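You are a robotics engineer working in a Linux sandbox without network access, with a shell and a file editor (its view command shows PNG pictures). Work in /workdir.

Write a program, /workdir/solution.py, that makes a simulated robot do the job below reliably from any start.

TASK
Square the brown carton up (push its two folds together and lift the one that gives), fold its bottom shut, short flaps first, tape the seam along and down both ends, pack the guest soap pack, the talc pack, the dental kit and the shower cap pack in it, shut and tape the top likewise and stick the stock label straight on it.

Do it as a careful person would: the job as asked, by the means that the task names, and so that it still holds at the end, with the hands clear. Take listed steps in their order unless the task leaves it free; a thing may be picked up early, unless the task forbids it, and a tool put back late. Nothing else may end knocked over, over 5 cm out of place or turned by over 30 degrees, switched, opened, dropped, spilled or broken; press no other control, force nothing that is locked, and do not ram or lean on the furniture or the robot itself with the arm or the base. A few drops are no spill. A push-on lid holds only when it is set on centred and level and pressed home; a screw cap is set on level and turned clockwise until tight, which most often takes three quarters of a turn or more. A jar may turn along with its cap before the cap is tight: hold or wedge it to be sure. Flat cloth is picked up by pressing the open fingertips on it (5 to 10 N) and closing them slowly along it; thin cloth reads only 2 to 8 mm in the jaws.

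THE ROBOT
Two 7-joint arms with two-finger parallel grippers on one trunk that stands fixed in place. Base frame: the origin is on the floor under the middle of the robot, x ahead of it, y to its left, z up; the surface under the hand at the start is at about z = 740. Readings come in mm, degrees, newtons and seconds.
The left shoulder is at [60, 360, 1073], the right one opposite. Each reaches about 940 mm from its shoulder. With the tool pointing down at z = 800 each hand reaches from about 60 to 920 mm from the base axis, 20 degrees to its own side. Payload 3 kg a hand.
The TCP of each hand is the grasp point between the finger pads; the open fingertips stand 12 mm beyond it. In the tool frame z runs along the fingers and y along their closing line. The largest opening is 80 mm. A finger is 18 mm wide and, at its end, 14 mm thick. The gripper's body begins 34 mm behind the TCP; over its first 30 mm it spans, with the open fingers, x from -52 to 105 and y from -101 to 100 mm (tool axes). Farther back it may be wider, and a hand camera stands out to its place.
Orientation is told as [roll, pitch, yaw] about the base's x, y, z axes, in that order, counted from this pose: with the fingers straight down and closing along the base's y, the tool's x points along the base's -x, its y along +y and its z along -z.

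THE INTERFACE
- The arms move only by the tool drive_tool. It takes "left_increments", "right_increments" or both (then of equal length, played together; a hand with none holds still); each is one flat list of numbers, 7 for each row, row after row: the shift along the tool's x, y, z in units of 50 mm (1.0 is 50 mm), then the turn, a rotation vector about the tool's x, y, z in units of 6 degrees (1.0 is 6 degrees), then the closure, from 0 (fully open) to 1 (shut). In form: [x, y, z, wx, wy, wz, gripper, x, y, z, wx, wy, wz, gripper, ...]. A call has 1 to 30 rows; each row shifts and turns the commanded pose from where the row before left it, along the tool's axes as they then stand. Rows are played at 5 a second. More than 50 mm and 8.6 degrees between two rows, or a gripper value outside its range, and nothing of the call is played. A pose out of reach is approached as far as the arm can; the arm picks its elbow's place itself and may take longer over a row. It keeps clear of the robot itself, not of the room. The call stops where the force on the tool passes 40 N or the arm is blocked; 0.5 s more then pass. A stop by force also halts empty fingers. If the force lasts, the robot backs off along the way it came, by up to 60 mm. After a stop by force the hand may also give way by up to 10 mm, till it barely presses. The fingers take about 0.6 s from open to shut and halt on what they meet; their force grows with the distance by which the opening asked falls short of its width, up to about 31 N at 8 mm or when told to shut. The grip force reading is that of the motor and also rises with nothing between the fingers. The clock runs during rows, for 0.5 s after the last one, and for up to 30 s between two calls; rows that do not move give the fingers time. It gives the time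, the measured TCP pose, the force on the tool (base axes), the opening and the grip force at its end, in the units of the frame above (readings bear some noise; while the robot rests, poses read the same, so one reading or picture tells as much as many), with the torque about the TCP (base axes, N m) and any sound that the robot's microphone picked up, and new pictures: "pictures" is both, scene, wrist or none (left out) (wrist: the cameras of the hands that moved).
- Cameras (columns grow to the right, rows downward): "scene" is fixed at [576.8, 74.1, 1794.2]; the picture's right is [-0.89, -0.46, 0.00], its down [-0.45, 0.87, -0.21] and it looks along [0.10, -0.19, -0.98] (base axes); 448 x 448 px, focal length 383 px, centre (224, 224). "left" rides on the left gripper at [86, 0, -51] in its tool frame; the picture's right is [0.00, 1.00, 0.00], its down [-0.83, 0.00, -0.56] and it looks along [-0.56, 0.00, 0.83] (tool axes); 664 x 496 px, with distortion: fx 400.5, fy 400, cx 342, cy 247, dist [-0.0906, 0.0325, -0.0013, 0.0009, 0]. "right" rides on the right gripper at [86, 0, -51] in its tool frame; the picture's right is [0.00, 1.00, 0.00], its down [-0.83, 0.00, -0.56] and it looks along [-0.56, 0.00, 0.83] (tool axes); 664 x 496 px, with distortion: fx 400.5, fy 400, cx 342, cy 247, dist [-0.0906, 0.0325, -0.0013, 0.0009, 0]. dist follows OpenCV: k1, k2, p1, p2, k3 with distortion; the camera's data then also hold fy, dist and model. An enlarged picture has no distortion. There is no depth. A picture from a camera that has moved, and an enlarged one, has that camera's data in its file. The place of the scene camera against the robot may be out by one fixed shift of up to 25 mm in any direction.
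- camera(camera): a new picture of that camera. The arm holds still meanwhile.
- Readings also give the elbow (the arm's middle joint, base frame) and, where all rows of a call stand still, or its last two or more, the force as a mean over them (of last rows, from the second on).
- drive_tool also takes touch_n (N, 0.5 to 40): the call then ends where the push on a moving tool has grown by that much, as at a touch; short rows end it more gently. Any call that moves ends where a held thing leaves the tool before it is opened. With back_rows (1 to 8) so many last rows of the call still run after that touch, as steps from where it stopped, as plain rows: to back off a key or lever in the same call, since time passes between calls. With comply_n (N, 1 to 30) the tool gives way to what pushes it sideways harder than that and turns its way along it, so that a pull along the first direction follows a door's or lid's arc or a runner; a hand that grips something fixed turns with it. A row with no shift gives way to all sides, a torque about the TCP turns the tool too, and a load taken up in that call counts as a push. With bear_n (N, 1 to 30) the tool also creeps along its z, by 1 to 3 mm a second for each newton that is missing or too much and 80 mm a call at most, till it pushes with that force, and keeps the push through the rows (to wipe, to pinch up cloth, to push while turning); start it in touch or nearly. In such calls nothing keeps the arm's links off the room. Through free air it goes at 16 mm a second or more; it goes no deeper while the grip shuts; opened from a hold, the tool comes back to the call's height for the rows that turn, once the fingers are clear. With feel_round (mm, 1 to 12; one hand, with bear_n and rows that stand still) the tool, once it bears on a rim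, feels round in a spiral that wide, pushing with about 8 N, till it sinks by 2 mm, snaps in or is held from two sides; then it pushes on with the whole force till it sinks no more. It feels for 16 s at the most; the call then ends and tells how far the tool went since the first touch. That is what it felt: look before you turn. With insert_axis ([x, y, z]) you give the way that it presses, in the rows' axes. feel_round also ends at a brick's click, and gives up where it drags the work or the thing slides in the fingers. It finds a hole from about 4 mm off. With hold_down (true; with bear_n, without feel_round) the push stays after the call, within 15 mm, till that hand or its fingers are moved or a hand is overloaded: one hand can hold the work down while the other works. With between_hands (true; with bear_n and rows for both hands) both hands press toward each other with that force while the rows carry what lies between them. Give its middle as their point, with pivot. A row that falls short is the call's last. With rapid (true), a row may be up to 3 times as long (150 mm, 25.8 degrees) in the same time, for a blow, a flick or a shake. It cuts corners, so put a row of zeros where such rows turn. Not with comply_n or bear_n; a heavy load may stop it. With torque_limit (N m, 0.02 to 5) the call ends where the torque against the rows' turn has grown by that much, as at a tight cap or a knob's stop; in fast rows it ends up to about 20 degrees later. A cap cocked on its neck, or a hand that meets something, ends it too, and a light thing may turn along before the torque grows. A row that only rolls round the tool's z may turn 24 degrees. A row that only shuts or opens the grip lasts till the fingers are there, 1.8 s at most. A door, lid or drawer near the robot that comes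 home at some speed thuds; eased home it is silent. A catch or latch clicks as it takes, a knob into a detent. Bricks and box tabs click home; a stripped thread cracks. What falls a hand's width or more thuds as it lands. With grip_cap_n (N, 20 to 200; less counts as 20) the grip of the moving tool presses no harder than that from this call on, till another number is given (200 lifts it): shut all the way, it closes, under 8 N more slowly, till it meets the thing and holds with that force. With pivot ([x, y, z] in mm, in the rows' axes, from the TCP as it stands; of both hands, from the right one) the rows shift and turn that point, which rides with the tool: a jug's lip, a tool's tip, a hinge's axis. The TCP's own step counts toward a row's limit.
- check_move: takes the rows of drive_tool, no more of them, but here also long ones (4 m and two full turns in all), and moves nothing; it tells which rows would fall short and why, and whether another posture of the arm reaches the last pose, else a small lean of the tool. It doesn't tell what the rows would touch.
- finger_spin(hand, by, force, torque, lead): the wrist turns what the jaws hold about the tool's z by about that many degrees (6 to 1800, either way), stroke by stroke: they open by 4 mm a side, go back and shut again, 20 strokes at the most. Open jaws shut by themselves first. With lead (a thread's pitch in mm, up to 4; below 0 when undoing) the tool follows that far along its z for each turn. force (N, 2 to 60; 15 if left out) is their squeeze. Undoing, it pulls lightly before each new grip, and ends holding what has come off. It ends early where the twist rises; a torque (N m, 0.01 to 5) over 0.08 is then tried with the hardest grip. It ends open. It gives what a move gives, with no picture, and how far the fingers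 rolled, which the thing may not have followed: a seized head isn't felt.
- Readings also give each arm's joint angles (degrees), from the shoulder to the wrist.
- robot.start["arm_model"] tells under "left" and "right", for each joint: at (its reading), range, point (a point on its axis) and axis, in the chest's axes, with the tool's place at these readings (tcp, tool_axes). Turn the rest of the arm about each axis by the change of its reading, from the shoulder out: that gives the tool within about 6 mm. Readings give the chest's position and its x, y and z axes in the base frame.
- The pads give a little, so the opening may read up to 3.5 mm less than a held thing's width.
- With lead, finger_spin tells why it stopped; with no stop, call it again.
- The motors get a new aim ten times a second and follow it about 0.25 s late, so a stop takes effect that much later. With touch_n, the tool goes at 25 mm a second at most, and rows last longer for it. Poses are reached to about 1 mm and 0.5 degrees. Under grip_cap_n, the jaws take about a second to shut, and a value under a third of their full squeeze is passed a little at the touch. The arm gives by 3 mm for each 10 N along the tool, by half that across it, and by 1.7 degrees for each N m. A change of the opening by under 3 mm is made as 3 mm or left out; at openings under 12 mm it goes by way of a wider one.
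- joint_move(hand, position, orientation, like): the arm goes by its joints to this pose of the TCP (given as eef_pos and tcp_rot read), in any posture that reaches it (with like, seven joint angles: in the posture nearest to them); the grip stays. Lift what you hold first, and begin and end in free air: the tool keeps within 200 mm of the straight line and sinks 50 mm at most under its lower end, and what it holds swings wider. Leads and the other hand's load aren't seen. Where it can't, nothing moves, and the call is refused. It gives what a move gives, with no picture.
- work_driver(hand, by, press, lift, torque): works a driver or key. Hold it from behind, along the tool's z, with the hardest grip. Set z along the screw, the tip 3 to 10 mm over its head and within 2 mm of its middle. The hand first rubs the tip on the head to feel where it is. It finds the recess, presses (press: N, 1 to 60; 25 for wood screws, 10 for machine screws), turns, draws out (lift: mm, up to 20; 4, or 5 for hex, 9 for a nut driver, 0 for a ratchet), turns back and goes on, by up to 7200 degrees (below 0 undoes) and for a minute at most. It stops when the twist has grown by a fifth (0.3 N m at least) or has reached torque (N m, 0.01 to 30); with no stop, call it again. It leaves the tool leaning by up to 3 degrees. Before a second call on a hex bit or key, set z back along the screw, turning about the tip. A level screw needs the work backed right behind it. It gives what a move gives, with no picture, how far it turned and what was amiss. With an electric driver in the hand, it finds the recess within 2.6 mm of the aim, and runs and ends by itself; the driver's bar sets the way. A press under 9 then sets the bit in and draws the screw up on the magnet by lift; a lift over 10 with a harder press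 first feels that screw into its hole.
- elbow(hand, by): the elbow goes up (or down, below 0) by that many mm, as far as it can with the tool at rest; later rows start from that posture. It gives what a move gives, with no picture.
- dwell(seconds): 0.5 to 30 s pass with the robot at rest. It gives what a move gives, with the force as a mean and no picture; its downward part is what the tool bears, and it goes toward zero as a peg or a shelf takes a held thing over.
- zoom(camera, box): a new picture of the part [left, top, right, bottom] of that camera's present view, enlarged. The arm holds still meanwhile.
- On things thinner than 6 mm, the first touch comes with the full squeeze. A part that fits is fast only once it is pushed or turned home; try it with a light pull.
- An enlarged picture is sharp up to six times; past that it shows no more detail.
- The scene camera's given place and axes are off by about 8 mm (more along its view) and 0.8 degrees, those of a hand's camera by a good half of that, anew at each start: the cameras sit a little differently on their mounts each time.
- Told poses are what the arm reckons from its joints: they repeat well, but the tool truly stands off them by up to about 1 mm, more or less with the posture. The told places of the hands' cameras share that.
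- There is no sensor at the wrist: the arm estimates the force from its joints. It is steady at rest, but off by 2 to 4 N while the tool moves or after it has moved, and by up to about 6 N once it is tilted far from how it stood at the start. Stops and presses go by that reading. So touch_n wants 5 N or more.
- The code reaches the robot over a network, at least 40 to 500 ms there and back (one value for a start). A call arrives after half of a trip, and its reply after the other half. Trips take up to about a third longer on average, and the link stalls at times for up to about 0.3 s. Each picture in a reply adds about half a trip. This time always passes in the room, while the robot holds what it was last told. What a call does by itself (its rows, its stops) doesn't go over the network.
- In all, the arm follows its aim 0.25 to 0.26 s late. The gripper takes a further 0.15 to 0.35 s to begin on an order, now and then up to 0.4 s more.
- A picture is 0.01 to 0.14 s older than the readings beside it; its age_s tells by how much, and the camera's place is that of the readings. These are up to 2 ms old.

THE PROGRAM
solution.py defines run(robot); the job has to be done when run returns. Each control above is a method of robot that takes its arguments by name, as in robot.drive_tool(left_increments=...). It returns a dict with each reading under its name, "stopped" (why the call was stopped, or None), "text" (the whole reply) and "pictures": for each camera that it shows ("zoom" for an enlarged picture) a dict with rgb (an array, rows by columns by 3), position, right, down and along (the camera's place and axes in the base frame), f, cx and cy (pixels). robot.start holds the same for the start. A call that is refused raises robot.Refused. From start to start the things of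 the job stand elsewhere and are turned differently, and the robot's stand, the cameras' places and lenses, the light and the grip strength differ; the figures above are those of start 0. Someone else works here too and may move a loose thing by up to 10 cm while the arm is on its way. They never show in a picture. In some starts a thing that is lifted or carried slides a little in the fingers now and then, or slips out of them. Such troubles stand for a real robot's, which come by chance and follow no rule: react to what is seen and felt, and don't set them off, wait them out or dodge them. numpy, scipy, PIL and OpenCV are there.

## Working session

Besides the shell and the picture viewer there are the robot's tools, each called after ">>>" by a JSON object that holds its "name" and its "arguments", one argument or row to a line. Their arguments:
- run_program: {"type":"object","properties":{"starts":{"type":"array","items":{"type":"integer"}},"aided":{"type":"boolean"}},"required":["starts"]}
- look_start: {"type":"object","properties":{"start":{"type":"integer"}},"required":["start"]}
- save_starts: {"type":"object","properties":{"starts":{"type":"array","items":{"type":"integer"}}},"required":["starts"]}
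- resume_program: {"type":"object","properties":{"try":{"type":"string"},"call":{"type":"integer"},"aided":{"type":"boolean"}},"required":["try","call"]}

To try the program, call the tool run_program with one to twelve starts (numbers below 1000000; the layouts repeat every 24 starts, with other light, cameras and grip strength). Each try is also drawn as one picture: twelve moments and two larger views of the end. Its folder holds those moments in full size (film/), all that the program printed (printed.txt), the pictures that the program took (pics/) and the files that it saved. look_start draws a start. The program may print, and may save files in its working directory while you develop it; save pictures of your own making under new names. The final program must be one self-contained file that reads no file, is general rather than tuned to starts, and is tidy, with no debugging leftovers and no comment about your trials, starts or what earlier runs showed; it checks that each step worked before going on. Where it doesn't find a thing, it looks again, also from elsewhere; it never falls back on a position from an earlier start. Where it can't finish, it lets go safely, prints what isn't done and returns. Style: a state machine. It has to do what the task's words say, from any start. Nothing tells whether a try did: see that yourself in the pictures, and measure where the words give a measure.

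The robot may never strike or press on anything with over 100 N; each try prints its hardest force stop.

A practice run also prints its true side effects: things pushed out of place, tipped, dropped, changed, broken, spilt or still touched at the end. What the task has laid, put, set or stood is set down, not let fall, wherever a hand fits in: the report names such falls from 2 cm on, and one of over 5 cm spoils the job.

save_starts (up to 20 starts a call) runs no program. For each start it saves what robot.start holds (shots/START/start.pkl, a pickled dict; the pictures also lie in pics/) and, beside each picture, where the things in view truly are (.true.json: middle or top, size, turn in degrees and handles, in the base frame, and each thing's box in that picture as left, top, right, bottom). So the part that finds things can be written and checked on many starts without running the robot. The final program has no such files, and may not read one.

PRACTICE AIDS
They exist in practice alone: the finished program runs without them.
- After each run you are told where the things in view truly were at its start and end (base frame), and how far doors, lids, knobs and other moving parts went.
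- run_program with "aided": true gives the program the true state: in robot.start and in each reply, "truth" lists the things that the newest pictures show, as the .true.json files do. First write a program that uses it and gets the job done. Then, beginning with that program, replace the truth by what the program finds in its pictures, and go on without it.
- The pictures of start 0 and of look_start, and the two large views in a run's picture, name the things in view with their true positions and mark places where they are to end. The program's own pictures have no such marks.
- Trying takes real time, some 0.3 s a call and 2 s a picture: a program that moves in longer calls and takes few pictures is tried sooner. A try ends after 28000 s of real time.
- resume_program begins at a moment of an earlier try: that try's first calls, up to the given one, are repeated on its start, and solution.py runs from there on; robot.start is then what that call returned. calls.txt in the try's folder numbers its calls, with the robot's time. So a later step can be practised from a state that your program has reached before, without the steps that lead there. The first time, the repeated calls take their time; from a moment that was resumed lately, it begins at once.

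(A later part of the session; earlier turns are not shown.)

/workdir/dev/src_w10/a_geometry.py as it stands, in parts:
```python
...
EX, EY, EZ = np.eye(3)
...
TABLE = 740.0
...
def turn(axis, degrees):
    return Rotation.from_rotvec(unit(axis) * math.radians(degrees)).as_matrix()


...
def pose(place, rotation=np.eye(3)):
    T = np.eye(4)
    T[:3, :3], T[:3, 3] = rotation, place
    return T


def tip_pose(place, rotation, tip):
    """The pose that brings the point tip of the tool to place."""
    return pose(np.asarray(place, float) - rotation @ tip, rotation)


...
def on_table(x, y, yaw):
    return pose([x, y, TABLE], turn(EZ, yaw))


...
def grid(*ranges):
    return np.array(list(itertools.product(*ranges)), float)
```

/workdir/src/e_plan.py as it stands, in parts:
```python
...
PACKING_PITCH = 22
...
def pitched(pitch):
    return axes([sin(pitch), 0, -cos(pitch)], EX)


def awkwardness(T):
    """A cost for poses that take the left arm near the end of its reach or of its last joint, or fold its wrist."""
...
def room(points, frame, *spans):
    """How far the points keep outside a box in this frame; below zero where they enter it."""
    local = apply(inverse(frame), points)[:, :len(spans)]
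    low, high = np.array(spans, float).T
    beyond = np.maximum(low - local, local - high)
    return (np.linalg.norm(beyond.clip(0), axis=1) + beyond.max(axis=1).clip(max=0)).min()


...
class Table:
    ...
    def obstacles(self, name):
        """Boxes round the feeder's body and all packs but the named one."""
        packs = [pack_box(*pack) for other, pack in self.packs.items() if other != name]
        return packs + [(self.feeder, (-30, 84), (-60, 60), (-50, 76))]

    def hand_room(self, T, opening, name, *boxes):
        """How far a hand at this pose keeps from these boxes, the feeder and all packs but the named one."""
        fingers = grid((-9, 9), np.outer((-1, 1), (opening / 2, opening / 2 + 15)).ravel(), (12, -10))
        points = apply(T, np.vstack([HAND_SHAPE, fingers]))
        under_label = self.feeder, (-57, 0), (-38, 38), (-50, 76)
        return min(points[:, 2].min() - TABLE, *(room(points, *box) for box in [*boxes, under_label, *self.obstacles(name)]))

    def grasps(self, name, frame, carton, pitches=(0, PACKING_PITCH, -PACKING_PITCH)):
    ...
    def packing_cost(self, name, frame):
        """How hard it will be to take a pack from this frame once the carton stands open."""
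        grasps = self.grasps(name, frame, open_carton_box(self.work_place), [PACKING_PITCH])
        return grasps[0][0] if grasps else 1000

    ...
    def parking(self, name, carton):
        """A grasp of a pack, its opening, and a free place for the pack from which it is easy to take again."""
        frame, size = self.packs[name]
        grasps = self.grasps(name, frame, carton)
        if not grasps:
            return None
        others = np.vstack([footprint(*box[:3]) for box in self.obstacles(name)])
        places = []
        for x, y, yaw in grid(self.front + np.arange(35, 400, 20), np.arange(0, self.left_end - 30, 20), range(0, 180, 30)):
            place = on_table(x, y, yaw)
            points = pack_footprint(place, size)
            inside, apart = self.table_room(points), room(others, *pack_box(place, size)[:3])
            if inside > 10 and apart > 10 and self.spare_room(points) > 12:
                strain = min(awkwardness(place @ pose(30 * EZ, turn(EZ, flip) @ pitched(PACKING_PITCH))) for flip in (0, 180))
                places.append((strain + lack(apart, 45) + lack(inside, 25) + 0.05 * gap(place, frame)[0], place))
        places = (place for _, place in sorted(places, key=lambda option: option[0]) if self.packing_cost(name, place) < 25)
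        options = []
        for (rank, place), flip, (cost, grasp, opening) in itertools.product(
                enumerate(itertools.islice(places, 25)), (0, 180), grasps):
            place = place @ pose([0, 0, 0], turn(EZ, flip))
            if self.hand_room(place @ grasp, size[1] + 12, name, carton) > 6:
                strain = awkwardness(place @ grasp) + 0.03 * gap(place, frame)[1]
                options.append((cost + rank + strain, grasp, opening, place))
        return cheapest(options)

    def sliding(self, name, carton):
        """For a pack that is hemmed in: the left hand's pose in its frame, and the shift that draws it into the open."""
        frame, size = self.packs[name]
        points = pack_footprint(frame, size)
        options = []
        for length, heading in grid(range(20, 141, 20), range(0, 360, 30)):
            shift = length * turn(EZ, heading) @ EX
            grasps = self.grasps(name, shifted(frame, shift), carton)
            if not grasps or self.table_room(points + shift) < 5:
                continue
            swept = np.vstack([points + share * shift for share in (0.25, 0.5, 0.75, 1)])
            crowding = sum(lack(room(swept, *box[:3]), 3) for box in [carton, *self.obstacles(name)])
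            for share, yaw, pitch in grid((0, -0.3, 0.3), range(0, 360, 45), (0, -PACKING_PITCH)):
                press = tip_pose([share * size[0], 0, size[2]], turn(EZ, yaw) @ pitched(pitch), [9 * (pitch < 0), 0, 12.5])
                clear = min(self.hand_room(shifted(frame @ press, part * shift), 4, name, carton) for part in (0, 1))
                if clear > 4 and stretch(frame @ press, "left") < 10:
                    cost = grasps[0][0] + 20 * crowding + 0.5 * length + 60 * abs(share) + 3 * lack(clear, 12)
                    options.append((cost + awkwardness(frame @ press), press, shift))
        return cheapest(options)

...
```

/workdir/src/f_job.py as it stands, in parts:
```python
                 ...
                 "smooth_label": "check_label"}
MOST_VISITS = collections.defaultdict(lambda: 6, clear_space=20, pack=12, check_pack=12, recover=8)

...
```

```bash
cd /workdir; python3 - <<'E'
import re
p='src/f_job.py'; s=open(p).read()
s=s.replace("clear_space=20, pack=12, check_pack=12, recover=8)","clear_space=20, pack=12, check_pack=12, check_gun=14, recover=8)")
open(p,'w').write(s)
p='src/e_plan.py'; s=open(p).read()
s=s.replace("""        under_label = self.feeder, (-57, 0), (-38, 38), (-50, 76)
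        return min(points[:, 2].min() - TABLE, *(room(points, *box) for box in [*boxes, under_label, *self.obstacles(name)]))
""","""        boxes = [*boxes, (self.feeder, (-57, 0), (-38, 38), (-50, 76)), *self.obstacles(name)]
        return min(points[:, 2].min() - TABLE, *(room(points, *box) for box in boxes))
""")
s=s.replace("""        for x, y, yaw in grid(self.front + np.arange(35, 400, 20), np.arange(0, self.left_end - 30, 20), range(0, 180, 30)):
            place = on_table(x, y, yaw)
""","""        for x, y, yaw in grid(range(35, 400, 20), np.arange(0, self.left_end - 30, 20), range(0, 180, 30)):
            place = on_table(self.front + x, y, yaw)
""")
s=s.replace("""                strain = min(awkwardness(place @ pose(30 * EZ, turn(EZ, flip) @ pitched(PACKING_PITCH))) for flip in (0, 180))
""","""                strain = min(awkwardness(place @ pose(30 * EZ, turn(EZ, flip) @ pitched(PACKING_PITCH)))
                             for flip in (0, 180))
""")
s=s.replace("""        places = (place for _, place in sorted(places, key=lambda option: option[0]) if self.packing_cost(name, place) < 25)
""","""        places.sort(key=lambda option: option[0])
        places = (place for _, place in places if self.packing_cost(name, place) < 25)
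""")
s=s.replace('''"""For a pack that is hemmed in: the left hand's pose in its frame, and the shift that draws it into the open."""''','''"""For a pack that is hemmed in: the left hand's pose in its frame, and the shift that draws it free."""''')
s=s.replace("""                press = tip_pose([share * size[0], 0, size[2]], turn(EZ, yaw) @ pitched(pitch), [9 * (pitch < 0), 0, 12.5])
""","""                tip = [9 * (pitch < 0), 0, 12.5]
                press = tip_pose([share * size[0], 0, size[2]], turn(EZ, yaw) @ pitched(pitch), tip)
""")
open(p,'w').write(s)
E
awk 'length>120{print FILENAME": "FNR": "length}' src/*.py; mkdir -p dev/src_w11; cp src/*.py dev/src_w11/; python3 dev/mk.py final=0
```

```text
(no output)
```

>>> {"name": "run_program", "arguments": {
  "starts": [1,2,3,4,7,10,13,18,20,21],
  "aided": true
}}

```text
start 1: the program ran to its end; ended at 948 s after 427 calls; force stops 1, the hardest at 40 N; side effects: none; picture: runs/080_start1/film.png
truly, at the start (base frame, mm): brown carton middle [696.0, -190.0, 742.0], turned -93.0 degrees; guest soap pack middle [490.0, 92.0, 756.0], turned 52.0 degrees; brown carton inside top [651.0, -188.0, 818.0], turned -93.0 degrees; talc pack middle [725.0, 215.0, 757.0], turned 79.0 degrees; dental kit middle [612.0, -33.0, 754.0], turned -179.0 degrees; shower cap pack middle [544.0, 216.0, 754.0], turned -146.0 degrees; stock label middle [745.0, 50.0, 815.0], turned -90.0 degrees; brown carton front bottom flap middle [607.0, -186.0, 742.0], turned to 0.0 degrees (shut 90.0, open 0.0); brown carton back bottom flap middle [600.0, -336.0, 751.0], turned to 0.0 degrees (shut 90.0, open 0.0); brown carton left bottom flap middle [613.0, -151.0, 748.0], turned to 0.0 degrees (shut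 90.0, open 0.0); brown carton right bottom flap middle [602.0, -371.0, 744.0], turned to -0.0 degrees (shut 90.0, open 0.0); brown carton back wall middle [689.0, -340.0, 751.0], turned to 178.0 degrees (shut 90.0, open 0.0); brown carton left wall middle [697.0, -155.0, 748.0], turned to 2.0 degrees (shut 90.0, open 0.0); label feeder middle [771.0, 50.0, 777.0], turned -90.0 degrees; brown carton left top flap middle [782.0, -159.0, 748.0], turned to 0.0 degrees (shut 90.0, open 0.0); brown carton front top flap middle [784.0, -194.0, 742.0], turned to 0.0 degrees (shut 90.0, open 0.0)
truly, at the end (base frame, mm): brown carton middle [576.0, -228.0, 792.0], turned -168.0 degrees; stock label middle [555.0, -115.0, 845.0], turned -78.0 degrees; brown carton front top flap middle [568.0, -190.0, 843.0], turned to 90.1 degrees (shut 90.0, open 0.0); brown carton back top flap middle [550.0, -115.0, 843.0], turned to 90.1 degrees (shut 90.0, open 0.0); brown carton back wall middle [542.0, -78.0, 792.0], turned to 90.7 degrees (shut 90.0, open 0.0); brown carton left top flap middle [631.0, -138.0, 839.0], turned to 89.8 degrees (shut 90.0, open 0.0); brown carton right top flap middle [487.0, -168.0, 839.0], turned to 89.8 degrees (shut 90.0, open 0.0); brown carton left wall middle [668.0, -129.0, 792.0], turned to 89.3 degrees (shut 90.0, open 0.0); brown carton right wall middle [449.0, -176.0, 792.0], turned to 89.3 degrees (shut 90.0, open 0.0); brown carton front bottom flap middle [568.0, -190.0, 742.0], turned to 90.0 degrees (shut 90.0, open 0.0); brown carton back bottom flap middle [550.0, -115.0, 742.0], turned to 90.0 degrees (shut 90.0, open 0.0); blue tape gun middle [638.0, -588.0, 769.0], turned 8.0 degrees; label feeder middle [771.0, 50.0, 777.0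], turned -90.0 degrees; leaflet middle [989.0, -270.0, 873.0], turned -90.0 degrees
truly, parts that move: brown carton front bottom flap turns from 90 (shut) to 0 (open) degrees: 0 at the start, -0.2 to 90.3 on the way, 90 at the end; brown carton back bottom flap turns from 90 (shut) to 0 (open) degrees: 0 at the start, 0 to 90.3 on the way, 90 at the end; brown carton left bottom flap turns from 90 (shut) to 0 (open) degrees: 0 at the start, 0 to 143.9 on the way, 89.7 at the end; brown carton right bottom flap turns from 90 (shut) to 0 (open) degrees: -0 at the start, -0 to 141.8 on the way, 89.7 at the end; brown carton back wall turns from 90 (shut) to 0 (open) degrees: 178 at the start, 45 to 178 on the way, 90.7 at the end; brown carton left wall turns from 90 (shut) to 0 (open) degrees: 2 at the start, 2 to 135 on the way, 89.3 at the end; brown carton left top flap turns from 90 (shut) to 0 (open) degrees: 0 at the start, -75.6 to 144.3 on the way, 89.8 at the end; brown carton front top flap turns from 90 (shut) to 0 (open) degrees: 0 at the start, -73.7 to 90.3 on the way, 90.1 at the end
Trouble in smooth_label: stopped in row 20 (left hand): the force on the tool passed its limit at 40 N (the readings are from after the stop); the commanded pose is now the measured one
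END 427 947.1

start 2: the program ran to its end; ended at 905 s after 418 calls; force stops 0; side effects: none; picture: runs/080_start2/film.png
truly, at the start (base frame, mm): brown carton middle [545.0, -319.0, 742.0], turned -92.0 degrees; guest soap pack middle [515.0, -61.0, 756.0], turned 32.0 degrees; brown carton inside top [501.0, -318.0, 818.0], turned -92.0 degrees; talc pack middle [500.0, 142.0, 757.0], turned 104.0 degrees; dental kit middle [645.0, -127.0, 754.0], turned 42.0 degrees; shower cap pack middle [588.0, 38.0, 754.0], turned 99.0 degrees; stock label middle [776.0, -69.0, 815.0], turned -74.0 degrees; brown carton back bottom flap middle [452.0, -466.0, 751.0], turned to 0.0 degrees (shut 90.0, open 0.0); brown carton back wall middle [541.0, -469.0, 751.0], turned to 178.0 degrees (shut 90.0, open 0.0); brown carton front bottom flap middle [456.0, -316.0, 742.0], turned to 0.0 degrees (shut 90.0, open 0.0); brown carton left bottom flap middle [461.0, -281.0, 748.0], turned to 0.0 degrees (shut 90.0, open 0.0); brown carton back top flap middle [629.0, -472.0, 751.0], turned to 0.0 degrees (shut 90.0, open 0.0); brown carton left wall middle [546.0, -284.0, 748.0], turned to 2.0 degrees (shut 90.0, open 0.0); brown carton front top flap middle [634.0, -322.0, 742.0], turned to 0.0 degrees (shut 90.0, open 0.0); brown carton left top flap middle [631.0, -287.0, 748.0], turned to 0.0 degrees (shut 90.0, open 0.0); label feeder middle [801.0, -62.0, 777.0], turned -74.0 degrees
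truly, at the end (base frame, mm): brown carton middle [585.0, -356.0, 792.0], turned -174.0 degrees; stock label middle [576.0, -244.0, 845.0], turned -84.0 degrees; brown carton front top flap middle [581.0, -318.0, 843.0], turned to 90.2 degrees (shut 90.0, open 0.0); brown carton back top flap middle [571.0, -242.0, 843.0], turned to 90.2 degrees (shut 90.0, open 0.0); brown carton back wall middle [566.0, -204.0, 792.0], turned to 91.1 degrees (shut 90.0, open 0.0); brown carton right top flap middle [503.0, -287.0, 839.0], turned to 89.9 degrees (shut 90.0, open 0.0); brown carton left top flap middle [649.0, -273.0, 839.0], turned to 89.9 degrees (shut 90.0, open 0.0); brown carton left wall middle [687.0, -268.0, 792.0], turned to 88.9 degrees (shut 90.0, open 0.0); brown carton right wall middle [465.0, -292.0, 792.0], turned to 88.9 degrees (shut 90.0, open 0.0); brown carton front bottom flap middle [581.0, -318.0, 742.0], turned to 90.0 degrees (shut 90.0, open 0.0); brown carton back bottom flap middle [571.0, -242.0, 742.0], turned to 90.0 degrees (shut 90.0, open 0.0); blue tape gun middle [661.0, -716.0, 769.0], turned 29.0 degrees; label feeder middle [801.0, -62.0, 777.0], turned -74.0 degrees
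truly, parts that move: brown carton back bottom flap turns from 90 (shut) to 0 (open) degrees: 0 at the start, 0 to 90.3 on the way, 90 at the end; brown carton back wall turns from 90 (shut) to 0 (open) degrees: 178 at the start, 45 to 178 on the way, 91.1 at the end; brown carton front bottom flap turns from 90 (shut) to 0 (open) degrees: 0 at the start, 0 to 90.3 on the way, 90 at the end; brown carton left bottom flap turns from 90 (shut) to 0 (open) degrees: 0 at the start, 0 to 143.2 on the way, 89.7 at the end; brown carton back top flap turns from 90 (shut) to 0 (open) degrees: 0 at the start, -75.8 to 90.3 on the way, 90.2 at the end; brown carton left wall turns from 90 (shut) to 0 (open) degrees: 2 at the start, 2 to 135 on the way, 88.9 at the end; brown carton front top flap turns from 90 (shut) to 0 (open) degrees: 0 at the start, -74.9 to 90.3 on the way, 90.2 at the end; brown carton left top flap turns from 90 (shut) to 0 (open) degrees: 0 at the start, -75.2 to 143.5 on the way, 89.9 at the end
Trouble in clear_space: stopped in row 4 (left hand): the held thing left the tool; the commanded pose is now the measured one
END 418 904.3

start 3: the program ran to its end; ended at 2548 s after 1100 calls; force stops 0; side effects: none; picture: runs/080_start3/film.png
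truly, at the start (base frame, mm): brown carton middle [648.0, -176.0, 742.0], turned -56.0 degrees; guest soap pack middle [745.0, 182.0, 756.0], turned -166.0 degrees; brown carton inside top [611.0, -201.0, 818.0], turned -56.0 degrees; talc pack middle [808.0, 293.0, 757.0], turned -146.0 degrees; dental kit middle [602.0, 67.0, 754.0], turned -31.0 degrees; shower cap pack middle [612.0, 180.0, 754.0], turned 70.0 degrees; stock label middle [856.0, 104.0, 815.0], turned -93.0 degrees; brown carton left bottom flap middle [558.0, -195.0, 748.0], turned to 0.0 degrees (shut 90.0, open 0.0); brown carton front bottom flap middle [575.0, -226.0, 742.0], turned to 0.0 degrees (shut 90.0, open 0.0); brown carton left wall middle [628.0, -147.0, 748.0], turned to 2.0 degrees (shut 90.0, open 0.0); brown carton back bottom flap middle [659.0, -350.0, 751.0], turned to 0.0 degrees (shut 90.0, open 0.0); brown carton left top flap middle [699.0, -99.0, 748.0], turned to 0.0 degrees (shut 90.0, open 0.0); brown carton front top flap middle [722.0, -126.0, 742.0], turned to 0.0 degrees (shut 90.0, open 0.0); brown carton back wall middle [733.0, -300.0, 751.0], turned to 178.0 degrees (shut 90.0, open 0.0); label feeder middle [882.0, 103.0, 777.0], turned -93.0 degrees; brown carton back top flap middle [806.0, -250.0, 751.0], turned to 0.0 degrees (shut 90.0, open 0.0)
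truly, at the end (base frame, mm): brown carton middle [633.0, -226.0, 792.0], turned -179.0 degrees; stock label middle [642.0, -114.0, 845.0], turned -90.0 degrees; brown carton front top flap middle [633.0, -188.0, 843.0], turned to 90.1 degrees (shut 90.0, open 0.0); brown carton back top flap middle [632.0, -111.0, 843.0], turned to 90.2 degrees (shut 90.0, open 0.0); brown carton back wall middle [632.0, -73.0, 792.0], turned to 90.0 degrees (shut 90.0, open 0.0); brown carton left top flap middle [706.0, -149.0, 839.0], turned to 89.9 degrees (shut 90.0, open 0.0); brown carton right top flap middle [559.0, -150.0, 839.0], turned to 89.9 degrees (shut 90.0, open 0.0); brown carton left wall middle [744.0, -148.0, 792.0], turned to 90.0 degrees (shut 90.0, open 0.0); brown carton right wall middle [521.0, -150.0, 792.0], turned to 90.0 degrees (shut 90.0, open 0.0); brown carton front bottom flap middle [633.0, -188.0, 742.0], turned to 90.0 degrees (shut 90.0, open 0.0); brown carton back bottom flap middle [632.0, -111.0, 742.0], turned to 90.0 degrees (shut 90.0, open 0.0); label feeder middle [882.0, 103.0, 777.0], turned -93.0 degrees; blue tape gun middle [777.0, -631.0, 769.0], turned 24.0 degrees
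truly, parts that move: brown carton left bottom flap turns from 90 (shut) to 0 (open) degrees: 0 at the start, 0 to 141.8 on the way, 89.7 at the end; brown carton front bottom flap turns from 90 (shut) to 0 (open) degrees: 0 at the start, 0 to 90.4 on the way, 90 at the end; brown carton left wall turns from 90 (shut) to 0 (open) degrees: 2 at the start, 2 to 135 on the way, 90 at the end; brown carton back bottom flap turns from 90 (shut) to 0 (open) degrees: 0 at the start, 0 to 90.3 on the way, 90 at the end; brown carton left top flap turns from 90 (shut) to 0 (open) degrees: 0 at the start, -74.2 to 144.3 on the way, 89.9 at the end; brown carton front top flap turns from 90 (shut) to 0 (open) degrees: 0 at the start, -74.2 to 90.3 on the way, 90.1 at the end; brown carton back wall turns from 90 (shut) to 0 (open) degrees: 178 at the start, 45 to 178 on the way, 90 at the end; brown carton back top flap turns from 90 (shut) to 0 (open) degrees: 0 at the start, -74.9 to 90.3 on the way, 90.2 at the end
Trouble in pack: the dental kit is not in the fingers
Trouble in tape: the roller does not meet the carton
Trouble in recover: stopped in row 13 (right hand): the held thing left the tool; the commanded pose is now the measured one
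Trouble in tape: the roller does not meet the carton
Trouble in tape: stopped in row 27 (right hand): the held thing left the tool; the commanded pose is now the measured one
Trouble in tape: stopped in row 8 (right hand): the held thing left the tool; the commanded pose is now the measured one
END 1100 2546.2

start 4: the program ran to its end; ended at 1022 s after 406 calls; force stops 0; side effects: none; picture: runs/080_start4/film.png
truly, at the start (base frame, mm): brown carton middle [510.0, -219.0, 742.0], turned -82.0 degrees; guest soap pack middle [460.0, -29.0, 756.0], turned 89.0 degrees; brown carton inside top [466.0, -226.0, 818.0], turned -82.0 degrees; talc pack middle [662.0, 80.0, 757.0], turned 75.0 degrees; dental kit middle [489.0, 94.0, 754.0], turned -167.0 degrees; shower cap pack middle [530.0, 218.0, 754.0], turned -41.0 degrees; stock label middle [719.0, -51.0, 815.0], turned -127.0 degrees; brown carton back wall middle [531.0, -368.0, 751.0], turned to 178.0 degrees (shut 90.0, open 0.0); brown carton back bottom flap middle [443.0, -380.0, 751.0], turned to 0.0 degrees (shut 90.0, open 0.0); brown carton front bottom flap middle [422.0, -232.0, 742.0], turned to 0.0 degrees (shut 90.0, open 0.0); brown carton back top flap middle [619.0, -355.0, 751.0], turned to 0.0 degrees (shut 90.0, open 0.0); brown carton left wall middle [505.0, -185.0, 748.0], turned to 2.0 degrees (shut 90.0, open 0.0); brown carton left bottom flap middle [421.0, -197.0, 748.0], turned to 0.0 degrees (shut 90.0, open 0.0); brown carton front top flap middle [598.0, -207.0, 742.0], turned to 0.0 degrees (shut 90.0, open 0.0); brown carton left top flap middle [589.0, -173.0, 748.0], turned to 0.0 degrees (shut 90.0, open 0.0); blue tape gun middle [590.0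, -583.0, 769.0], turned 3.0 degrees
truly, at the end (base frame, mm): brown carton middle [580.0, -316.0, 792.0], turned -164.0 degrees; stock label middle [552.0, -207.0, 845.0], turned -74.0 degrees; brown carton front top flap middle [569.0, -279.0, 843.0], turned to 90.1 degrees (shut 90.0, open 0.0); brown carton back top flap middle [546.0, -205.0, 843.0], turned to 90.2 degrees (shut 90.0, open 0.0); brown carton back wall middle [536.0, -169.0, 792.0], turned to 90.7 degrees (shut 90.0, open 0.0); brown carton left top flap middle [629.0, -222.0, 839.0], turned to 89.9 degrees (shut 90.0, open 0.0); brown carton right top flap middle [487.0, -262.0, 839.0], turned to 89.9 degrees (shut 90.0, open 0.0); blue tape gun middle [593.0, -583.0, 769.0], turned 2.0 degrees; brown carton left wall middle [665.0, -211.0, 792.0], turned to 89.3 degrees (shut 90.0, open 0.0); brown carton right wall middle [450.0, -273.0, 792.0], turned to 89.3 degrees (shut 90.0, open 0.0); label feeder middle [740.0, -67.0, 777.0], turned -127.0 degrees
truly, parts that move: brown carton back wall turns from 90 (shut) to 0 (open) degrees: 178 at the start, 45 to 178 on the way, 90.7 at the end; brown carton back bottom flap turns from 90 (shut) to 0 (open) degrees: 0 at the start, 0 to 90.3 on the way, 90 at the end; brown carton front bottom flap turns from 90 (shut) to 0 (open) degrees: 0 at the start, 0 to 90.3 on the way, 90 at the end; brown carton back top flap turns from 90 (shut) to 0 (open) degrees: 0 at the start, -76.3 to 90.3 on the way, 90.2 at the end; brown carton left wall turns from 90 (shut) to 0 (open) degrees: 2 at the start, 2 to 135 on the way, 89.3 at the end; brown carton left bottom flap turns from 90 (shut) to 0 (open) degrees: 0 at the start, 0 to 141.1 on the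 way, 89.7 at the end; brown carton front top flap turns from 90 (shut) to 0 (open) degrees: 0 at the start, -72.2 to 90.3 on the way, 90.1 at the end; brown carton left top flap turns from 90 (shut) to 0 (open) degrees: 0 at the start, -75.8 to 143.9 on the way, 89.9 at the end
END 406 1020.2

start 7: the program ran to its end; ended at 884 s after 411 calls; force stops 0; side effects: none; picture: runs/080_start7/film.png
truly, at the start (base frame, mm): brown carton middle [720.0, -225.0, 742.0], turned -90.0 degrees; guest soap pack middle [597.0, 54.0, 756.0], turned 110.0 degrees; brown carton inside top [675.0, -225.0, 818.0], turned -90.0 degrees; talc pack middle [730.0, 175.0, 757.0], turned 174.0 degrees; dental kit middle [731.0, -37.0, 754.0], turned 31.0 degrees; shower cap pack middle [564.0, 163.0, 754.0], turned -40.0 degrees; stock label middle [845.0, 0.0, 815.0], turned -90.0 degrees; brown carton left bottom flap middle [635.0, -190.0, 748.0], turned to 0.0 degrees (shut 90.0, open 0.0); brown carton front bottom flap middle [631.0, -225.0, 742.0], turned to 0.0 degrees (shut 90.0, open 0.0); brown carton back bottom flap middle [631.0, -375.0, 751.0], turned to 0.0 degrees (shut 90.0, open 0.0); brown carton left wall middle [720.0, -190.0, 748.0], turned to 2.0 degrees (shut 90.0, open 0.0); brown carton right bottom flap middle [635.0, -410.0, 744.0], turned to -0.0 degrees (shut 90.0, open 0.0); brown carton back wall middle [720.0, -375.0, 751.0], turned to 178.0 degrees (shut 90.0, open 0.0); label feeder middle [871.0, 0.0, 777.0], turned -90.0 degrees; brown carton left top flap middle [805.0, -190.0, 748.0], turned to 0.0 degrees (shut 90.0, open 0.0); brown carton front top flap middle [809.0, -225.0, 742.0], turned to 0.0 degrees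 (shut 90.0, open 0.0)
truly, at the end (base frame, mm): brown carton middle [637.0, -246.0, 792.0], turned -177.0 degrees; stock label middle [635.0, -129.0, 845.0], turned -86.0 degrees; brown carton front top flap middle [636.0, -208.0, 843.0], turned to 90.2 degrees (shut 90.0, open 0.0); brown carton back top flap middle [629.0, -131.0, 843.0], turned to 90.2 degrees (shut 90.0, open 0.0); brown carton back wall middle [628.0, -93.0, 792.0], turned to 91.0 degrees (shut 90.0, open 0.0); brown carton left top flap middle [706.0, -166.0, 839.0], turned to 89.9 degrees (shut 90.0, open 0.0); brown carton right top flap middle [559.0, -172.0, 839.0], turned to 89.9 degrees (shut 90.0, open 0.0); brown carton left wall middle [744.0, -164.0, 792.0], turned to 89.0 degrees (shut 90.0, open 0.0); brown carton right wall middle [521.0, -174.0, 792.0], turned to 89.0 degrees (shut 90.0, open 0.0); label feeder middle [871.0, 0.0, 777.0], turned -90.0 degrees; blue tape gun middle [736.0, -639.0, 769.0], turned 9.0 degrees
truly, parts that move: brown carton left bottom flap turns from 90 (shut) to 0 (open) degrees: 0 at the start, 0 to 143.3 on the way, 89.7 at the end; brown carton front bottom flap turns from 90 (shut) to 0 (open) degrees: 0 at the start, -0.1 to 90.3 on the way, 90 at the end; brown carton back bottom flap turns from 90 (shut) to 0 (open) degrees: 0 at the start, 0 to 90.3 on the way, 90 at the end; brown carton left wall turns from 90 (shut) to 0 (open) degrees: 2 at the start, 2 to 135 on the way, 89 at the end; brown carton right bottom flap turns from 90 (shut) to 0 (open) degrees: -0 at the start, -0 to 143.1 on the way, 89.7 at the end; brown carton back wall turns from 90 (shut) to 0 (open) degrees: 178 at the start, 45 to 178 on the way, 91 at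 the end; brown carton left top flap turns from 90 (shut) to 0 (open) degrees: 0 at the start, -75.5 to 146.5 on the way, 89.9 at the end; brown carton front top flap turns from 90 (shut) to 0 (open) degrees: 0 at the start, -74.9 to 90.3 on the way, 90.2 at the end
END 411 883.5

start 10: the program ran to its end; ended at 1183 s after 537 calls; force stops 0; side effects: none; picture: runs/080_start10/film.png
truly, at the start (base frame, mm): brown carton middle [661.0, -234.0, 742.0], turned -55.0 degrees; guest soap pack middle [592.0, -32.0, 756.0], turned -85.0 degrees; brown carton inside top [625.0, -259.0, 818.0], turned -55.0 degrees; talc pack middle [775.0, 177.0, 757.0], turned -136.0 degrees; dental kit middle [729.0, -5.0, 754.0], turned -152.0 degrees; shower cap pack middle [671.0, 158.0, 754.0], turned 59.0 degrees; stock label middle [864.0, -8.0, 815.0], turned -92.0 degrees; brown carton left bottom flap middle [572.0, -254.0, 748.0], turned to 0.0 degrees (shut 90.0, open 0.0); brown carton front bottom flap middle [588.0, -285.0, 742.0], turned to 0.0 degrees (shut 90.0, open 0.0); brown carton left wall middle [641.0, -205.0, 748.0], turned to 2.0 degrees (shut 90.0, open 0.0); brown carton back bottom flap middle [674.0, -408.0, 751.0], turned to 0.0 degrees (shut 90.0, open 0.0); label feeder middle [890.0, -9.0, 777.0], turned -92.0 degrees; brown carton left top flap middle [711.0, -157.0, 748.0], turned to 0.0 degrees (shut 90.0, open 0.0); brown carton back wall middle [747.0, -357.0, 751.0], turned to 178.0 degrees (shut 90.0, open 0.0); brown carton front top flap middle [734.0, -183.0, 742.0], turned to 0.0 degrees (shut 90.0, open 0.0)
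truly, at the end (base frame, mm): brown carton middle [632.0, -62.0, 866.0], turned -175.0 degrees; guest soap pack middle [592.0, 220.0, 756.0], turned -120.0 degrees; talc pack middle [775.0, 177.0, 757.0], turned -136.0 degrees; dental kit middle [752.0, 280.0, 754.0], turned -151.0 degrees; shower cap pack middle [671.0, 158.0, 754.0], turned 59.0 degrees; stock label middle [864.0, -8.0, 815.0], turned -92.0 degrees; brown carton back bottom flap middle [645.0, -184.0, 940.0], turned to 53.2 degrees (shut 90.0, open 0.0); brown carton front bottom flap middle [634.0, -93.0, 940.0], turned to 53.3 degrees (shut 90.0, open 0.0); brown carton back wall middle [647.0, -215.0, 866.0], turned to 88.7 degrees (shut 90.0, open 0.0); brown carton left bottom flap middle [713.0, -133.0, 914.0], turned to 88.2 degrees (shut 90.0, open 0.0); brown carton right bottom flap middle [566.0, -144.0, 914.0], turned to 88.2 degrees (shut 90.0, open 0.0); brown carton left wall middle [751.0, -130.0, 866.0], turned to 91.3 degrees (shut 90.0, open 0.0); brown carton right wall middle [528.0, -148.0, 866.0], turned to 91.3 degrees (shut 90.0, open 0.0); brown carton back top flap middle [647.0, -214.0, 778.0], turned to 0.9 degrees (shut 90.0, open 0.0); brown carton front top flap middle [632.0, -63.0, 778.0], turned to 1.3 degrees (shut 90.0, open 0.0); brown carton left top flap middle [751.0, -130.0, 782.0], turned to 0.0 degrees (shut 90.0, open 0.0)
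truly, parts that move: brown carton left bottom flap turns from 90 (shut) to 0 (open) degrees: 0 at the start, 0 to 143.6 on the way, 88.2 at the end; brown carton front bottom flap turns from 90 (shut) to 0 (open) degrees: 0 at the start, -0.3 to 90.3 on the way, 53.3 at the end; brown carton left wall turns from 90 (shut) to 0 (open) degrees: 2 at the start, 2 to 135 on the way, 91.3 at the end; brown carton back bottom flap turns from 90 (shut) to 0 (open) degrees: 0 at the start, 0 to 90.2 on the way, 53.2 at the end; brown carton left top flap turns from 90 (shut) to 0 (open) degrees: 0 at the start, 0 to 0 on the way, 0 at the end; brown carton back wall turns from 90 (shut) to 0 (open) degrees: 178 at the start, 45 to 178 on the way, 88.7 at the end; brown carton front top flap turns from 90 (shut) to 0 (open) degrees: 0 at the start, 0 to 4 on the way, 1.3 at the end; brown carton right bottom flap turns from 90 (shut) to 0 (open) degrees: -0 at the start, -0 to 142.5 on the way, 88.2 at the end
Trouble in set_walls: there is nothing to press on
Trouble in set_walls: there is nothing to press on
Trouble in tape: the roller does not meet the carton
Trouble in tape: stopped in row 26 (right hand): the held thing left the tool; the commanded pose is now the measured one
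Trouble in tape: the roller does not meet the carton
Not done: shut and tape the bottom; pack the talc pack; pack the guest soap pack; pack the shower cap pack; pack the dental kit; shut and tape the top; stick the label on
END 537 1183.0

start 13: the program ran to its end; ended at 822 s after 418 calls; force stops 6, the hardest at 47 N; side effects: none; picture: runs/080_start13/film.png
truly, at the start (base frame, mm): brown carton middle [710.0, -209.0, 742.0], turned -76.0 degrees; guest soap pack middle [509.0, 207.0, 756.0], turned -33.0 degrees; brown carton inside top [667.0, -220.0, 818.0], turned -76.0 degrees; talc pack middle [645.0, 209.0, 757.0], turned -112.0 degrees; dental kit middle [650.0, 11.0, 754.0], turned -108.0 degrees; shower cap pack middle [761.0, 169.0, 754.0], turned -52.0 degrees; stock label middle [768.0, 42.0, 815.0], turned -95.0 degrees; brown carton left bottom flap middle [620.0, -196.0, 748.0], turned to 0.0 degrees (shut 90.0, open 0.0); brown carton front bottom flap middle [624.0, -231.0, 742.0], turned to 0.0 degrees (shut 90.0, open 0.0); brown carton left wall middle [702.0, -175.0, 748.0], turned to 2.0 degrees (shut 90.0, open 0.0); brown carton back bottom flap middle [660.0, -376.0, 751.0], turned to 0.0 degrees (shut 90.0, open 0.0); brown carton back wall middle [746.0, -355.0, 751.0], turned to 178.0 degrees (shut 90.0, open 0.0); brown carton left top flap middle [784.0, -155.0, 748.0], turned to 0.0 degrees (shut 90.0, open 0.0); brown carton front top flap middle [797.0, -188.0, 742.0], turned to 0.0 degrees (shut 90.0, open 0.0); brown carton back top flap middle [833.0, -334.0, 751.0], turned to 0.0 degrees (shut 90.0, open 0.0); label feeder middle [794.0, 40.0, 777.0], turned -95.0 degrees
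truly, at the end (base frame, mm): brown carton middle [616.0, -216.0, 793.0], turned -176.0 degrees; guest soap pack middle [652.0, -149.0, 774.0], turned 92.0 degrees; talc pack middle [572.0, -115.0, 764.0], turned 105.0 degrees; shower cap pack middle [613.0, -147.0, 803.0], turned 93.0 degrees; stock label middle [768.0, 42.0, 815.0], turned -95.0 degrees; brown carton back top flap middle [601.0, -64.0, 881.0], turned to 1.5 degrees (shut 90.0, open 0.0); brown carton front top flap middle [616.0, -221.0, 881.0], turned to -6.9 degrees (shut 90.0, open 0.0); brown carton left top flap middle [684.0, -135.0, 851.0], turned to 71.5 degrees (shut 90.0, open 0.0); brown carton right top flap middle [535.0, -144.0, 843.0], turned to 83.9 degrees (shut 90.0, open 0.0); brown carton back wall middle [601.0, -63.0, 792.0], turned to 91.5 degrees (shut 90.0, open 0.0); brown carton left wall middle [720.0, -131.0, 793.0], turned to 88.5 degrees (shut 90.0, open 0.0); brown carton right wall middle [497.0, -148.0, 793.0], turned to 88.5 degrees (shut 90.0, open 0.0); brown carton back bottom flap middle [604.0, -101.0, 742.0], turned to 89.9 degrees (shut 90.0, open 0.0); brown carton front bottom flap middle [613.0, -178.0, 742.0], turned to 89.9 degrees (shut 90.0, open 0.0); brown carton left bottom flap middle [682.0, -135.0, 746.0], turned to 89.7 degrees (shut 90.0, open 0.0); label feeder middle [794.0, 40.0, 777.0], turned -95.0 degrees
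truly, parts that move: brown carton left bottom flap turns from 90 (shut) to 0 (open) degrees: 0 at the start, 0 to 144.4 on the way, 89.7 at the end; brown carton front bottom flap turns from 90 (shut) to 0 (open) degrees: 0 at the start, 0 to 90.3 on the way, 89.9 at the end; brown carton left wall turns from 90 (shut) to 0 (open) degrees: 2 at the start, 2 to 135 on the way, 88.5 at the end; brown carton back bottom flap turns from 90 (shut) to 0 (open) degrees: 0 at the start, 0 to 90.3 on the way, 89.9 at the end; brown carton back wall turns from 90 (shut) to 0 (open) degrees: 178 at the start, 45 to 178 on the way, 91.5 at the end; brown carton left top flap turns from 90 (shut) to 0 (open) degrees: 0 at the start, -75.2 to 119.1 on the way, 71.5 at the end; brown carton front top flap turns from 90 (shut) to 0 (open) degrees: 0 at the start, -74.3 to 4.9 on the way, -6.9 at the end; brown carton back top flap turns from 90 (shut) to 0 (open) degrees: 0 at the start, -74.7 to 13.1 on the way, 1.5 at the end
Trouble in clear_space: the shower cap pack is not in the fingers
Trouble in pack: stopped in row 4 (left hand): the held thing left the tool; the commanded pose is now the measured one
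Trouble in fold_long: stopped in row 7 (left hand): the force on the tool passed its limit at 46 N (the readings are from after the stop); the commanded pose is now the measured one
Trouble in fold_long: stopped in row 7 (left hand): the force on the tool passed its limit at 45 N (the readings are from after the stop); the commanded pose is now the measured one
Trouble in fold_long: stopped in row 7 (left hand): the force on the tool passed its limit at 46 N (the readings are from after the stop); the commanded pose is now the measured one
Trouble in fold_long: stopped in row 7 (left hand): the force on the tool passed its limit at 46 N (the readings are from after the stop); the commanded pose is now the measured one
Trouble in fold_long: stopped in row 7 (left hand): the force on the tool passed its limit at 42 N (the readings are from after the stop); the commanded pose is now the measured one
Trouble in fold_long: stopped in row 7 (left hand): the force on the tool passed its limit at 47 N (the readings are from after the stop); the commanded pose is now the measured one
Not done: shut and tape the top; stick the label on
END 418 821.8

start 18: the program ran to its end; ended at 993 s after 415 calls; force stops 0; side effects: none; picture: runs/080_start18/film.png
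truly, at the start (base frame, mm): brown carton middle [724.0, -234.0, 742.0], turned -102.0 degrees; guest soap pack middle [649.0, -10.0, 756.0], turned -104.0 degrees; brown carton inside top [680.0, -225.0, 818.0], turned -102.0 degrees; talc pack middle [741.0, 210.0, 757.0], turned 88.0 degrees; dental kit middle [776.0, 35.0, 754.0], turned 141.0 degrees; shower cap pack middle [620.0, 119.0, 754.0], turned -102.0 degrees; stock label middle [903.0, -31.0, 815.0], turned -93.0 degrees; brown carton back bottom flap middle [606.0, -362.0, 751.0], turned to 0.0 degrees (shut 90.0, open 0.0); brown carton front bottom flap middle [637.0, -216.0, 742.0], turned to 0.0 degrees (shut 90.0, open 0.0); brown carton back wall middle [693.0, -381.0, 751.0], turned to 178.0 degrees (shut 90.0, open 0.0); brown carton left bottom flap middle [648.0, -182.0, 748.0], turned to 0.0 degrees (shut 90.0, open 0.0); brown carton left wall middle [731.0, -199.0, 748.0], turned to 2.0 degrees (shut 90.0, open 0.0); brown carton back top flap middle [780.0, -399.0, 751.0], turned to 0.0 degrees (shut 90.0, open 0.0); brown carton front top flap middle [811.0, -252.0, 742.0], turned to 0.0 degrees (shut 90.0, open 0.0); brown carton left top flap middle [814.0, -217.0, 748.0], turned to 0.0 degrees (shut 90.0, open 0.0)
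truly, at the end (base frame, mm): brown carton middle [668.0, -236.0, 792.0], turned 177.0 degrees; stock label middle [675.0, -122.0, 845.0], turned -94.0 degrees; brown carton front top flap middle [670.0, -198.0, 843.0], turned to 90.2 degrees (shut 90.0, open 0.0); brown carton back top flap middle [673.0, -121.0, 843.0], turned to 90.2 degrees (shut 90.0, open 0.0); brown carton back wall middle [676.0, -83.0, 792.0], turned to 90.5 degrees (shut 90.0, open 0.0); brown carton left top flap middle [745.0, -164.0, 839.0], turned to 89.9 degrees (shut 90.0, open 0.0); brown carton right top flap middle [598.0, -155.0, 839.0], turned to 89.9 degrees (shut 90.0, open 0.0); brown carton left wall middle [783.0, -166.0, 792.0], turned to 89.5 degrees (shut 90.0, open 0.0); brown carton right wall middle [560.0, -153.0, 792.0], turned to 89.5 degrees (shut 90.0, open 0.0); brown carton front bottom flap middle [670.0, -198.0, 742.0], turned to 90.0 degrees (shut 90.0, open 0.0); brown carton back bottom flap middle [673.0, -121.0, 742.0], turned to 90.0 degrees (shut 90.0, open 0.0); label feeder middle [930.0, -32.0, 777.0], turned -93.0 degrees; blue tape gun middle [824.0, -654.0, 769.0], turned 25.0 degrees
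truly, parts that move: brown carton back bottom flap turns from 90 (shut) to 0 (open) degrees: 0 at the start, 0 to 90.3 on the way, 90 at the end; brown carton front bottom flap turns from 90 (shut) to 0 (open) degrees: 0 at the start, 0 to 90.3 on the way, 90 at the end; brown carton back wall turns from 90 (shut) to 0 (open) degrees: 178 at the start, 45 to 178 on the way, 90.5 at the end; brown carton left bottom flap turns from 90 (shut) to 0 (open) degrees: 0 at the start, 0 to 143.3 on the way, 89.7 at the end; brown carton left wall turns from 90 (shut) to 0 (open) degrees: 2 at the start, 2 to 135 on the way, 89.5 at the end; brown carton back top flap turns from 90 (shut) to 0 (open) degrees: 0 at the start, -75 to 90.3 on the way, 90.2 at the end; brown carton front top flap turns from 90 (shut) to 0 (open) degrees: 0 at the start, -74.6 to 90.3 on the way, 90.2 at the end; brown carton left top flap turns from 90 (shut) to 0 (open) degrees: 0 at the start, -75 to 142.7 on the way, 89.9 at the end
END 415 992.2

start 20: the program ran to its end; ended at 1241 s after 586 calls; force stops 0; side effects: none; picture: runs/080_start20/film.png
truly, at the start (base frame, mm): brown carton middle [690.0, -149.0, 742.0], turned -117.0 degrees; guest soap pack middle [507.0, 98.0, 756.0], turned -127.0 degrees; brown carton inside top [650.0, -128.0, 818.0], turned -117.0 degrees; talc pack middle [501.0, -32.0, 757.0], turned -139.0 degrees; dental kit middle [759.0, 226.0, 754.0], turned -10.0 degrees; shower cap pack middle [574.0, 252.0, 754.0], turned 63.0 degrees; stock label middle [729.0, 99.0, 815.0], turned -108.0 degrees; brown carton back bottom flap middle [542.0, -241.0, 751.0], turned to 0.0 degrees (shut 90.0, open 0.0); brown carton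 back wall middle [621.0, -282.0, 751.0], turned to 178.0 degrees (shut 90.0, open 0.0); brown carton back top flap middle [700.0, -323.0, 751.0], turned to 0.0 degrees (shut 90.0, open 0.0); brown carton front bottom flap middle [611.0, -108.0, 742.0], turned to 0.0 degrees (shut 90.0, open 0.0); brown carton left bottom flap middle [630.0, -79.0, 748.0], turned to 0.0 degrees (shut 90.0, open 0.0); label feeder middle [754.0, 91.0, 777.0], turned -108.0 degrees; brown carton left wall middle [706.0, -117.0, 748.0], turned to 2.0 degrees (shut 90.0, open 0.0); brown carton front top flap middle [769.0, -189.0, 742.0], turned to 0.0 degrees (shut 90.0, open 0.0); blue tape gun middle [646.0, -539.0, 769.0], turned 8.0 degrees
truly, at the end (base frame, mm): brown carton middle [610.0, -286.0, 792.0], turned -179.0 degrees; stock label middle [609.0, -177.0, 845.0], turned -88.0 degrees; brown carton back top flap middle [607.0, -171.0, 843.0], turned to 90.2 degrees (shut 90.0, open 0.0); brown carton front top flap middle [609.0, -248.0, 843.0], turned to 90.2 degrees (shut 90.0, open 0.0); brown carton back wall middle [606.0, -133.0, 792.0], turned to 90.3 degrees (shut 90.0, open 0.0); brown carton left top flap middle [682.0, -208.0, 839.0], turned to 89.9 degrees (shut 90.0, open 0.0); brown carton right top flap middle [535.0, -211.0, 839.0], turned to 89.9 degrees (shut 90.0, open 0.0); blue tape gun middle [651.0, -543.0, 769.0], turned 7.0 degrees; label feeder middle [754.0, 91.0, 777.0], turned -108.0 degrees; brown carton left wall middle [720.0, -207.0, 792.0], turned to 89.7 degrees (shut 90.0, open 0.0); brown carton right wall middle [496.0, -212.0, 792.0], turned to 89.7 degrees (shut 90.0, open 0.0)
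truly, parts that move: brown carton back bottom flap turns from 90 (shut) to 0 (open) degrees: 0 at the start, 0 to 90.3 on the way, 90 at the end; brown carton back wall turns from 90 (shut) to 0 (open) degrees: 178 at the start, 47.4 to 178 on the way, 90.3 at the end; brown carton back top flap turns from 90 (shut) to 0 (open) degrees: 0 at the start, -74.4 to 90.3 on the way, 90.2 at the end; brown carton front bottom flap turns from 90 (shut) to 0 (open) degrees: 0 at the start, -0.2 to 90.3 on the way, 90 at the end; brown carton left bottom flap turns from 90 (shut) to 0 (open) degrees: 0 at the start, 0 to 143.3 on the way, 89.7 at the end; brown carton left wall turns from 90 (shut) to 0 (open) degrees: 2 at the start, 2 to 132.6 on the way, 89.7 at the end; brown carton front top flap turns from 90 (shut) to 0 (open) degrees: 0 at the start, -73.7 to 90.3 on the way, 90.2 at the end; brown carton right bottom flap turns from 90 (shut) to 0 (open) degrees: -0 at the start, -0 to 143.2 on the way, 89.7 at the end
Trouble in pack: stopped in row 10 (left hand): the held thing left the tool; the commanded pose is now the measured one
END 586 1240.1

start 21: the program ran to its end; ended at 995 s after 449 calls; force stops 1, the hardest at 40 N; side effects: none; picture: runs/080_start21/film.png
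truly, at the start (base frame, mm): brown carton middle [648.0, -271.0, 742.0], turned -92.0 degrees; guest soap pack middle [769.0, -43.0, 756.0], turned -90.0 degrees; brown carton inside top [603.0, -269.0, 818.0], turned -92.0 degrees; talc pack middle [607.0, -4.0, 757.0], turned -115.0 degrees; dental kit middle [686.0, -65.0, 754.0], turned -86.0 degrees; shower cap pack middle [582.0, 106.0, 754.0], turned 54.0 degrees; stock label middle [871.0, -49.0, 815.0], turned -109.0 degrees; brown carton back bottom flap middle [553.0, -417.0, 751.0], turned to 0.0 degrees (shut 90.0, open 0.0); brown carton back wall middle [642.0, -421.0, 751.0], turned to 178.0 degrees (shut 90.0, open 0.0); brown carton front bottom flap middle [559.0, -267.0, 742.0], turned to 0.0 degrees (shut 90.0, open 0.0); brown carton left bottom flap middle [564.0, -232.0, 748.0], turned to 0.0 degrees (shut 90.0, open 0.0); brown carton back top flap middle [730.0, -424.0, 751.0], turned to 0.0 degrees (shut 90.0, open 0.0); brown carton left wall middle [649.0, -236.0, 748.0], turned to 2.0 degrees (shut 90.0, open 0.0); brown carton front top flap middle [736.0, -274.0, 742.0], turned to 0.0 degrees (shut 90.0, open 0.0); brown carton left top flap middle [734.0, -239.0, 748.0], turned to 0.0 degrees (shut 90.0, open 0.0); label feeder middle [895.0, -57.0, 777.0], turned -109.0 degrees
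truly, at the end (base frame, mm): brown carton middle [625.0, -252.0, 792.0], turned -180.0 degrees; stock label middle [629.0, -138.0, 845.0], turned -90.0 degrees; brown carton front top flap middle [625.0, -213.0, 843.0], turned to 90.1 degrees (shut 90.0, open 0.0); brown carton back top flap middle [623.0, -136.0, 843.0], turned to 90.2 degrees (shut 90.0, open 0.0); brown carton back wall middle [622.0, -98.0, 792.0], turned to 90.9 degrees (shut 90.0, open 0.0); brown carton left top flap middle [698.0, -175.0, 839.0], turned to 89.9 degrees (shut 90.0, open 0.0); brown carton right top flap middle [550.0, -175.0, 839.0], turned to 89.9 degrees (shut 90.0, open 0.0); brown carton left wall middle [736.0, -174.0, 792.0], turned to 89.1 degrees (shut 90.0, open 0.0); brown carton right wall middle [512.0, -175.0, 792.0], turned to 89.1 degrees (shut 90.0, open 0.0); brown carton front bottom flap middle [625.0, -213.0, 742.0], turned to 90.0 degrees (shut 90.0, open 0.0); brown carton back bottom flap middle [623.0, -136.0, 742.0], turned to 90.0 degrees (shut 90.0, open 0.0); label feeder middle [895.0, -57.0, 777.0], turned -109.0 degrees
truly, parts that move: brown carton back bottom flap turns from 90 (shut) to 0 (open) degrees: 0 at the start, 0 to 90.3 on the way, 90 at the end; brown carton back wall turns from 90 (shut) to 0 (open) degrees: 178 at the start, 45 to 178 on the way, 90.9 at the end; brown carton front bottom flap turns from 90 (shut) to 0 (open) degrees: 0 at the start, -0.1 to 90.3 on the way, 90 at the end; brown carton left bottom flap turns from 90 (shut) to 0 (open) degrees: 0 at the start, 0 to 141.9 on the way, 89.7 at the end; brown carton back top flap turns from 90 (shut) to 0 (open) degrees: 0 at the start, -74.9 to 90.3 on the way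, 90.2 at the end; brown carton left wall turns from 90 (shut) to 0 (open) degrees: 2 at the start, 2 to 135 on the way, 89.1 at the end; brown carton front top flap turns from 90 (shut) to 0 (open) degrees: 0 at the start, -74.1 to 90.3 on the way, 90.1 at the end; brown carton left top flap turns from 90 (shut) to 0 (open) degrees: 0 at the start, -74.5 to 142.4 on the way, 89.9 at the end
Trouble in smooth_label: stopped in row 20 (left hand): the force on the tool passed its limit at 40 N (the readings are from after the stop); the commanded pose is now the measured one
END 449 994.6
```

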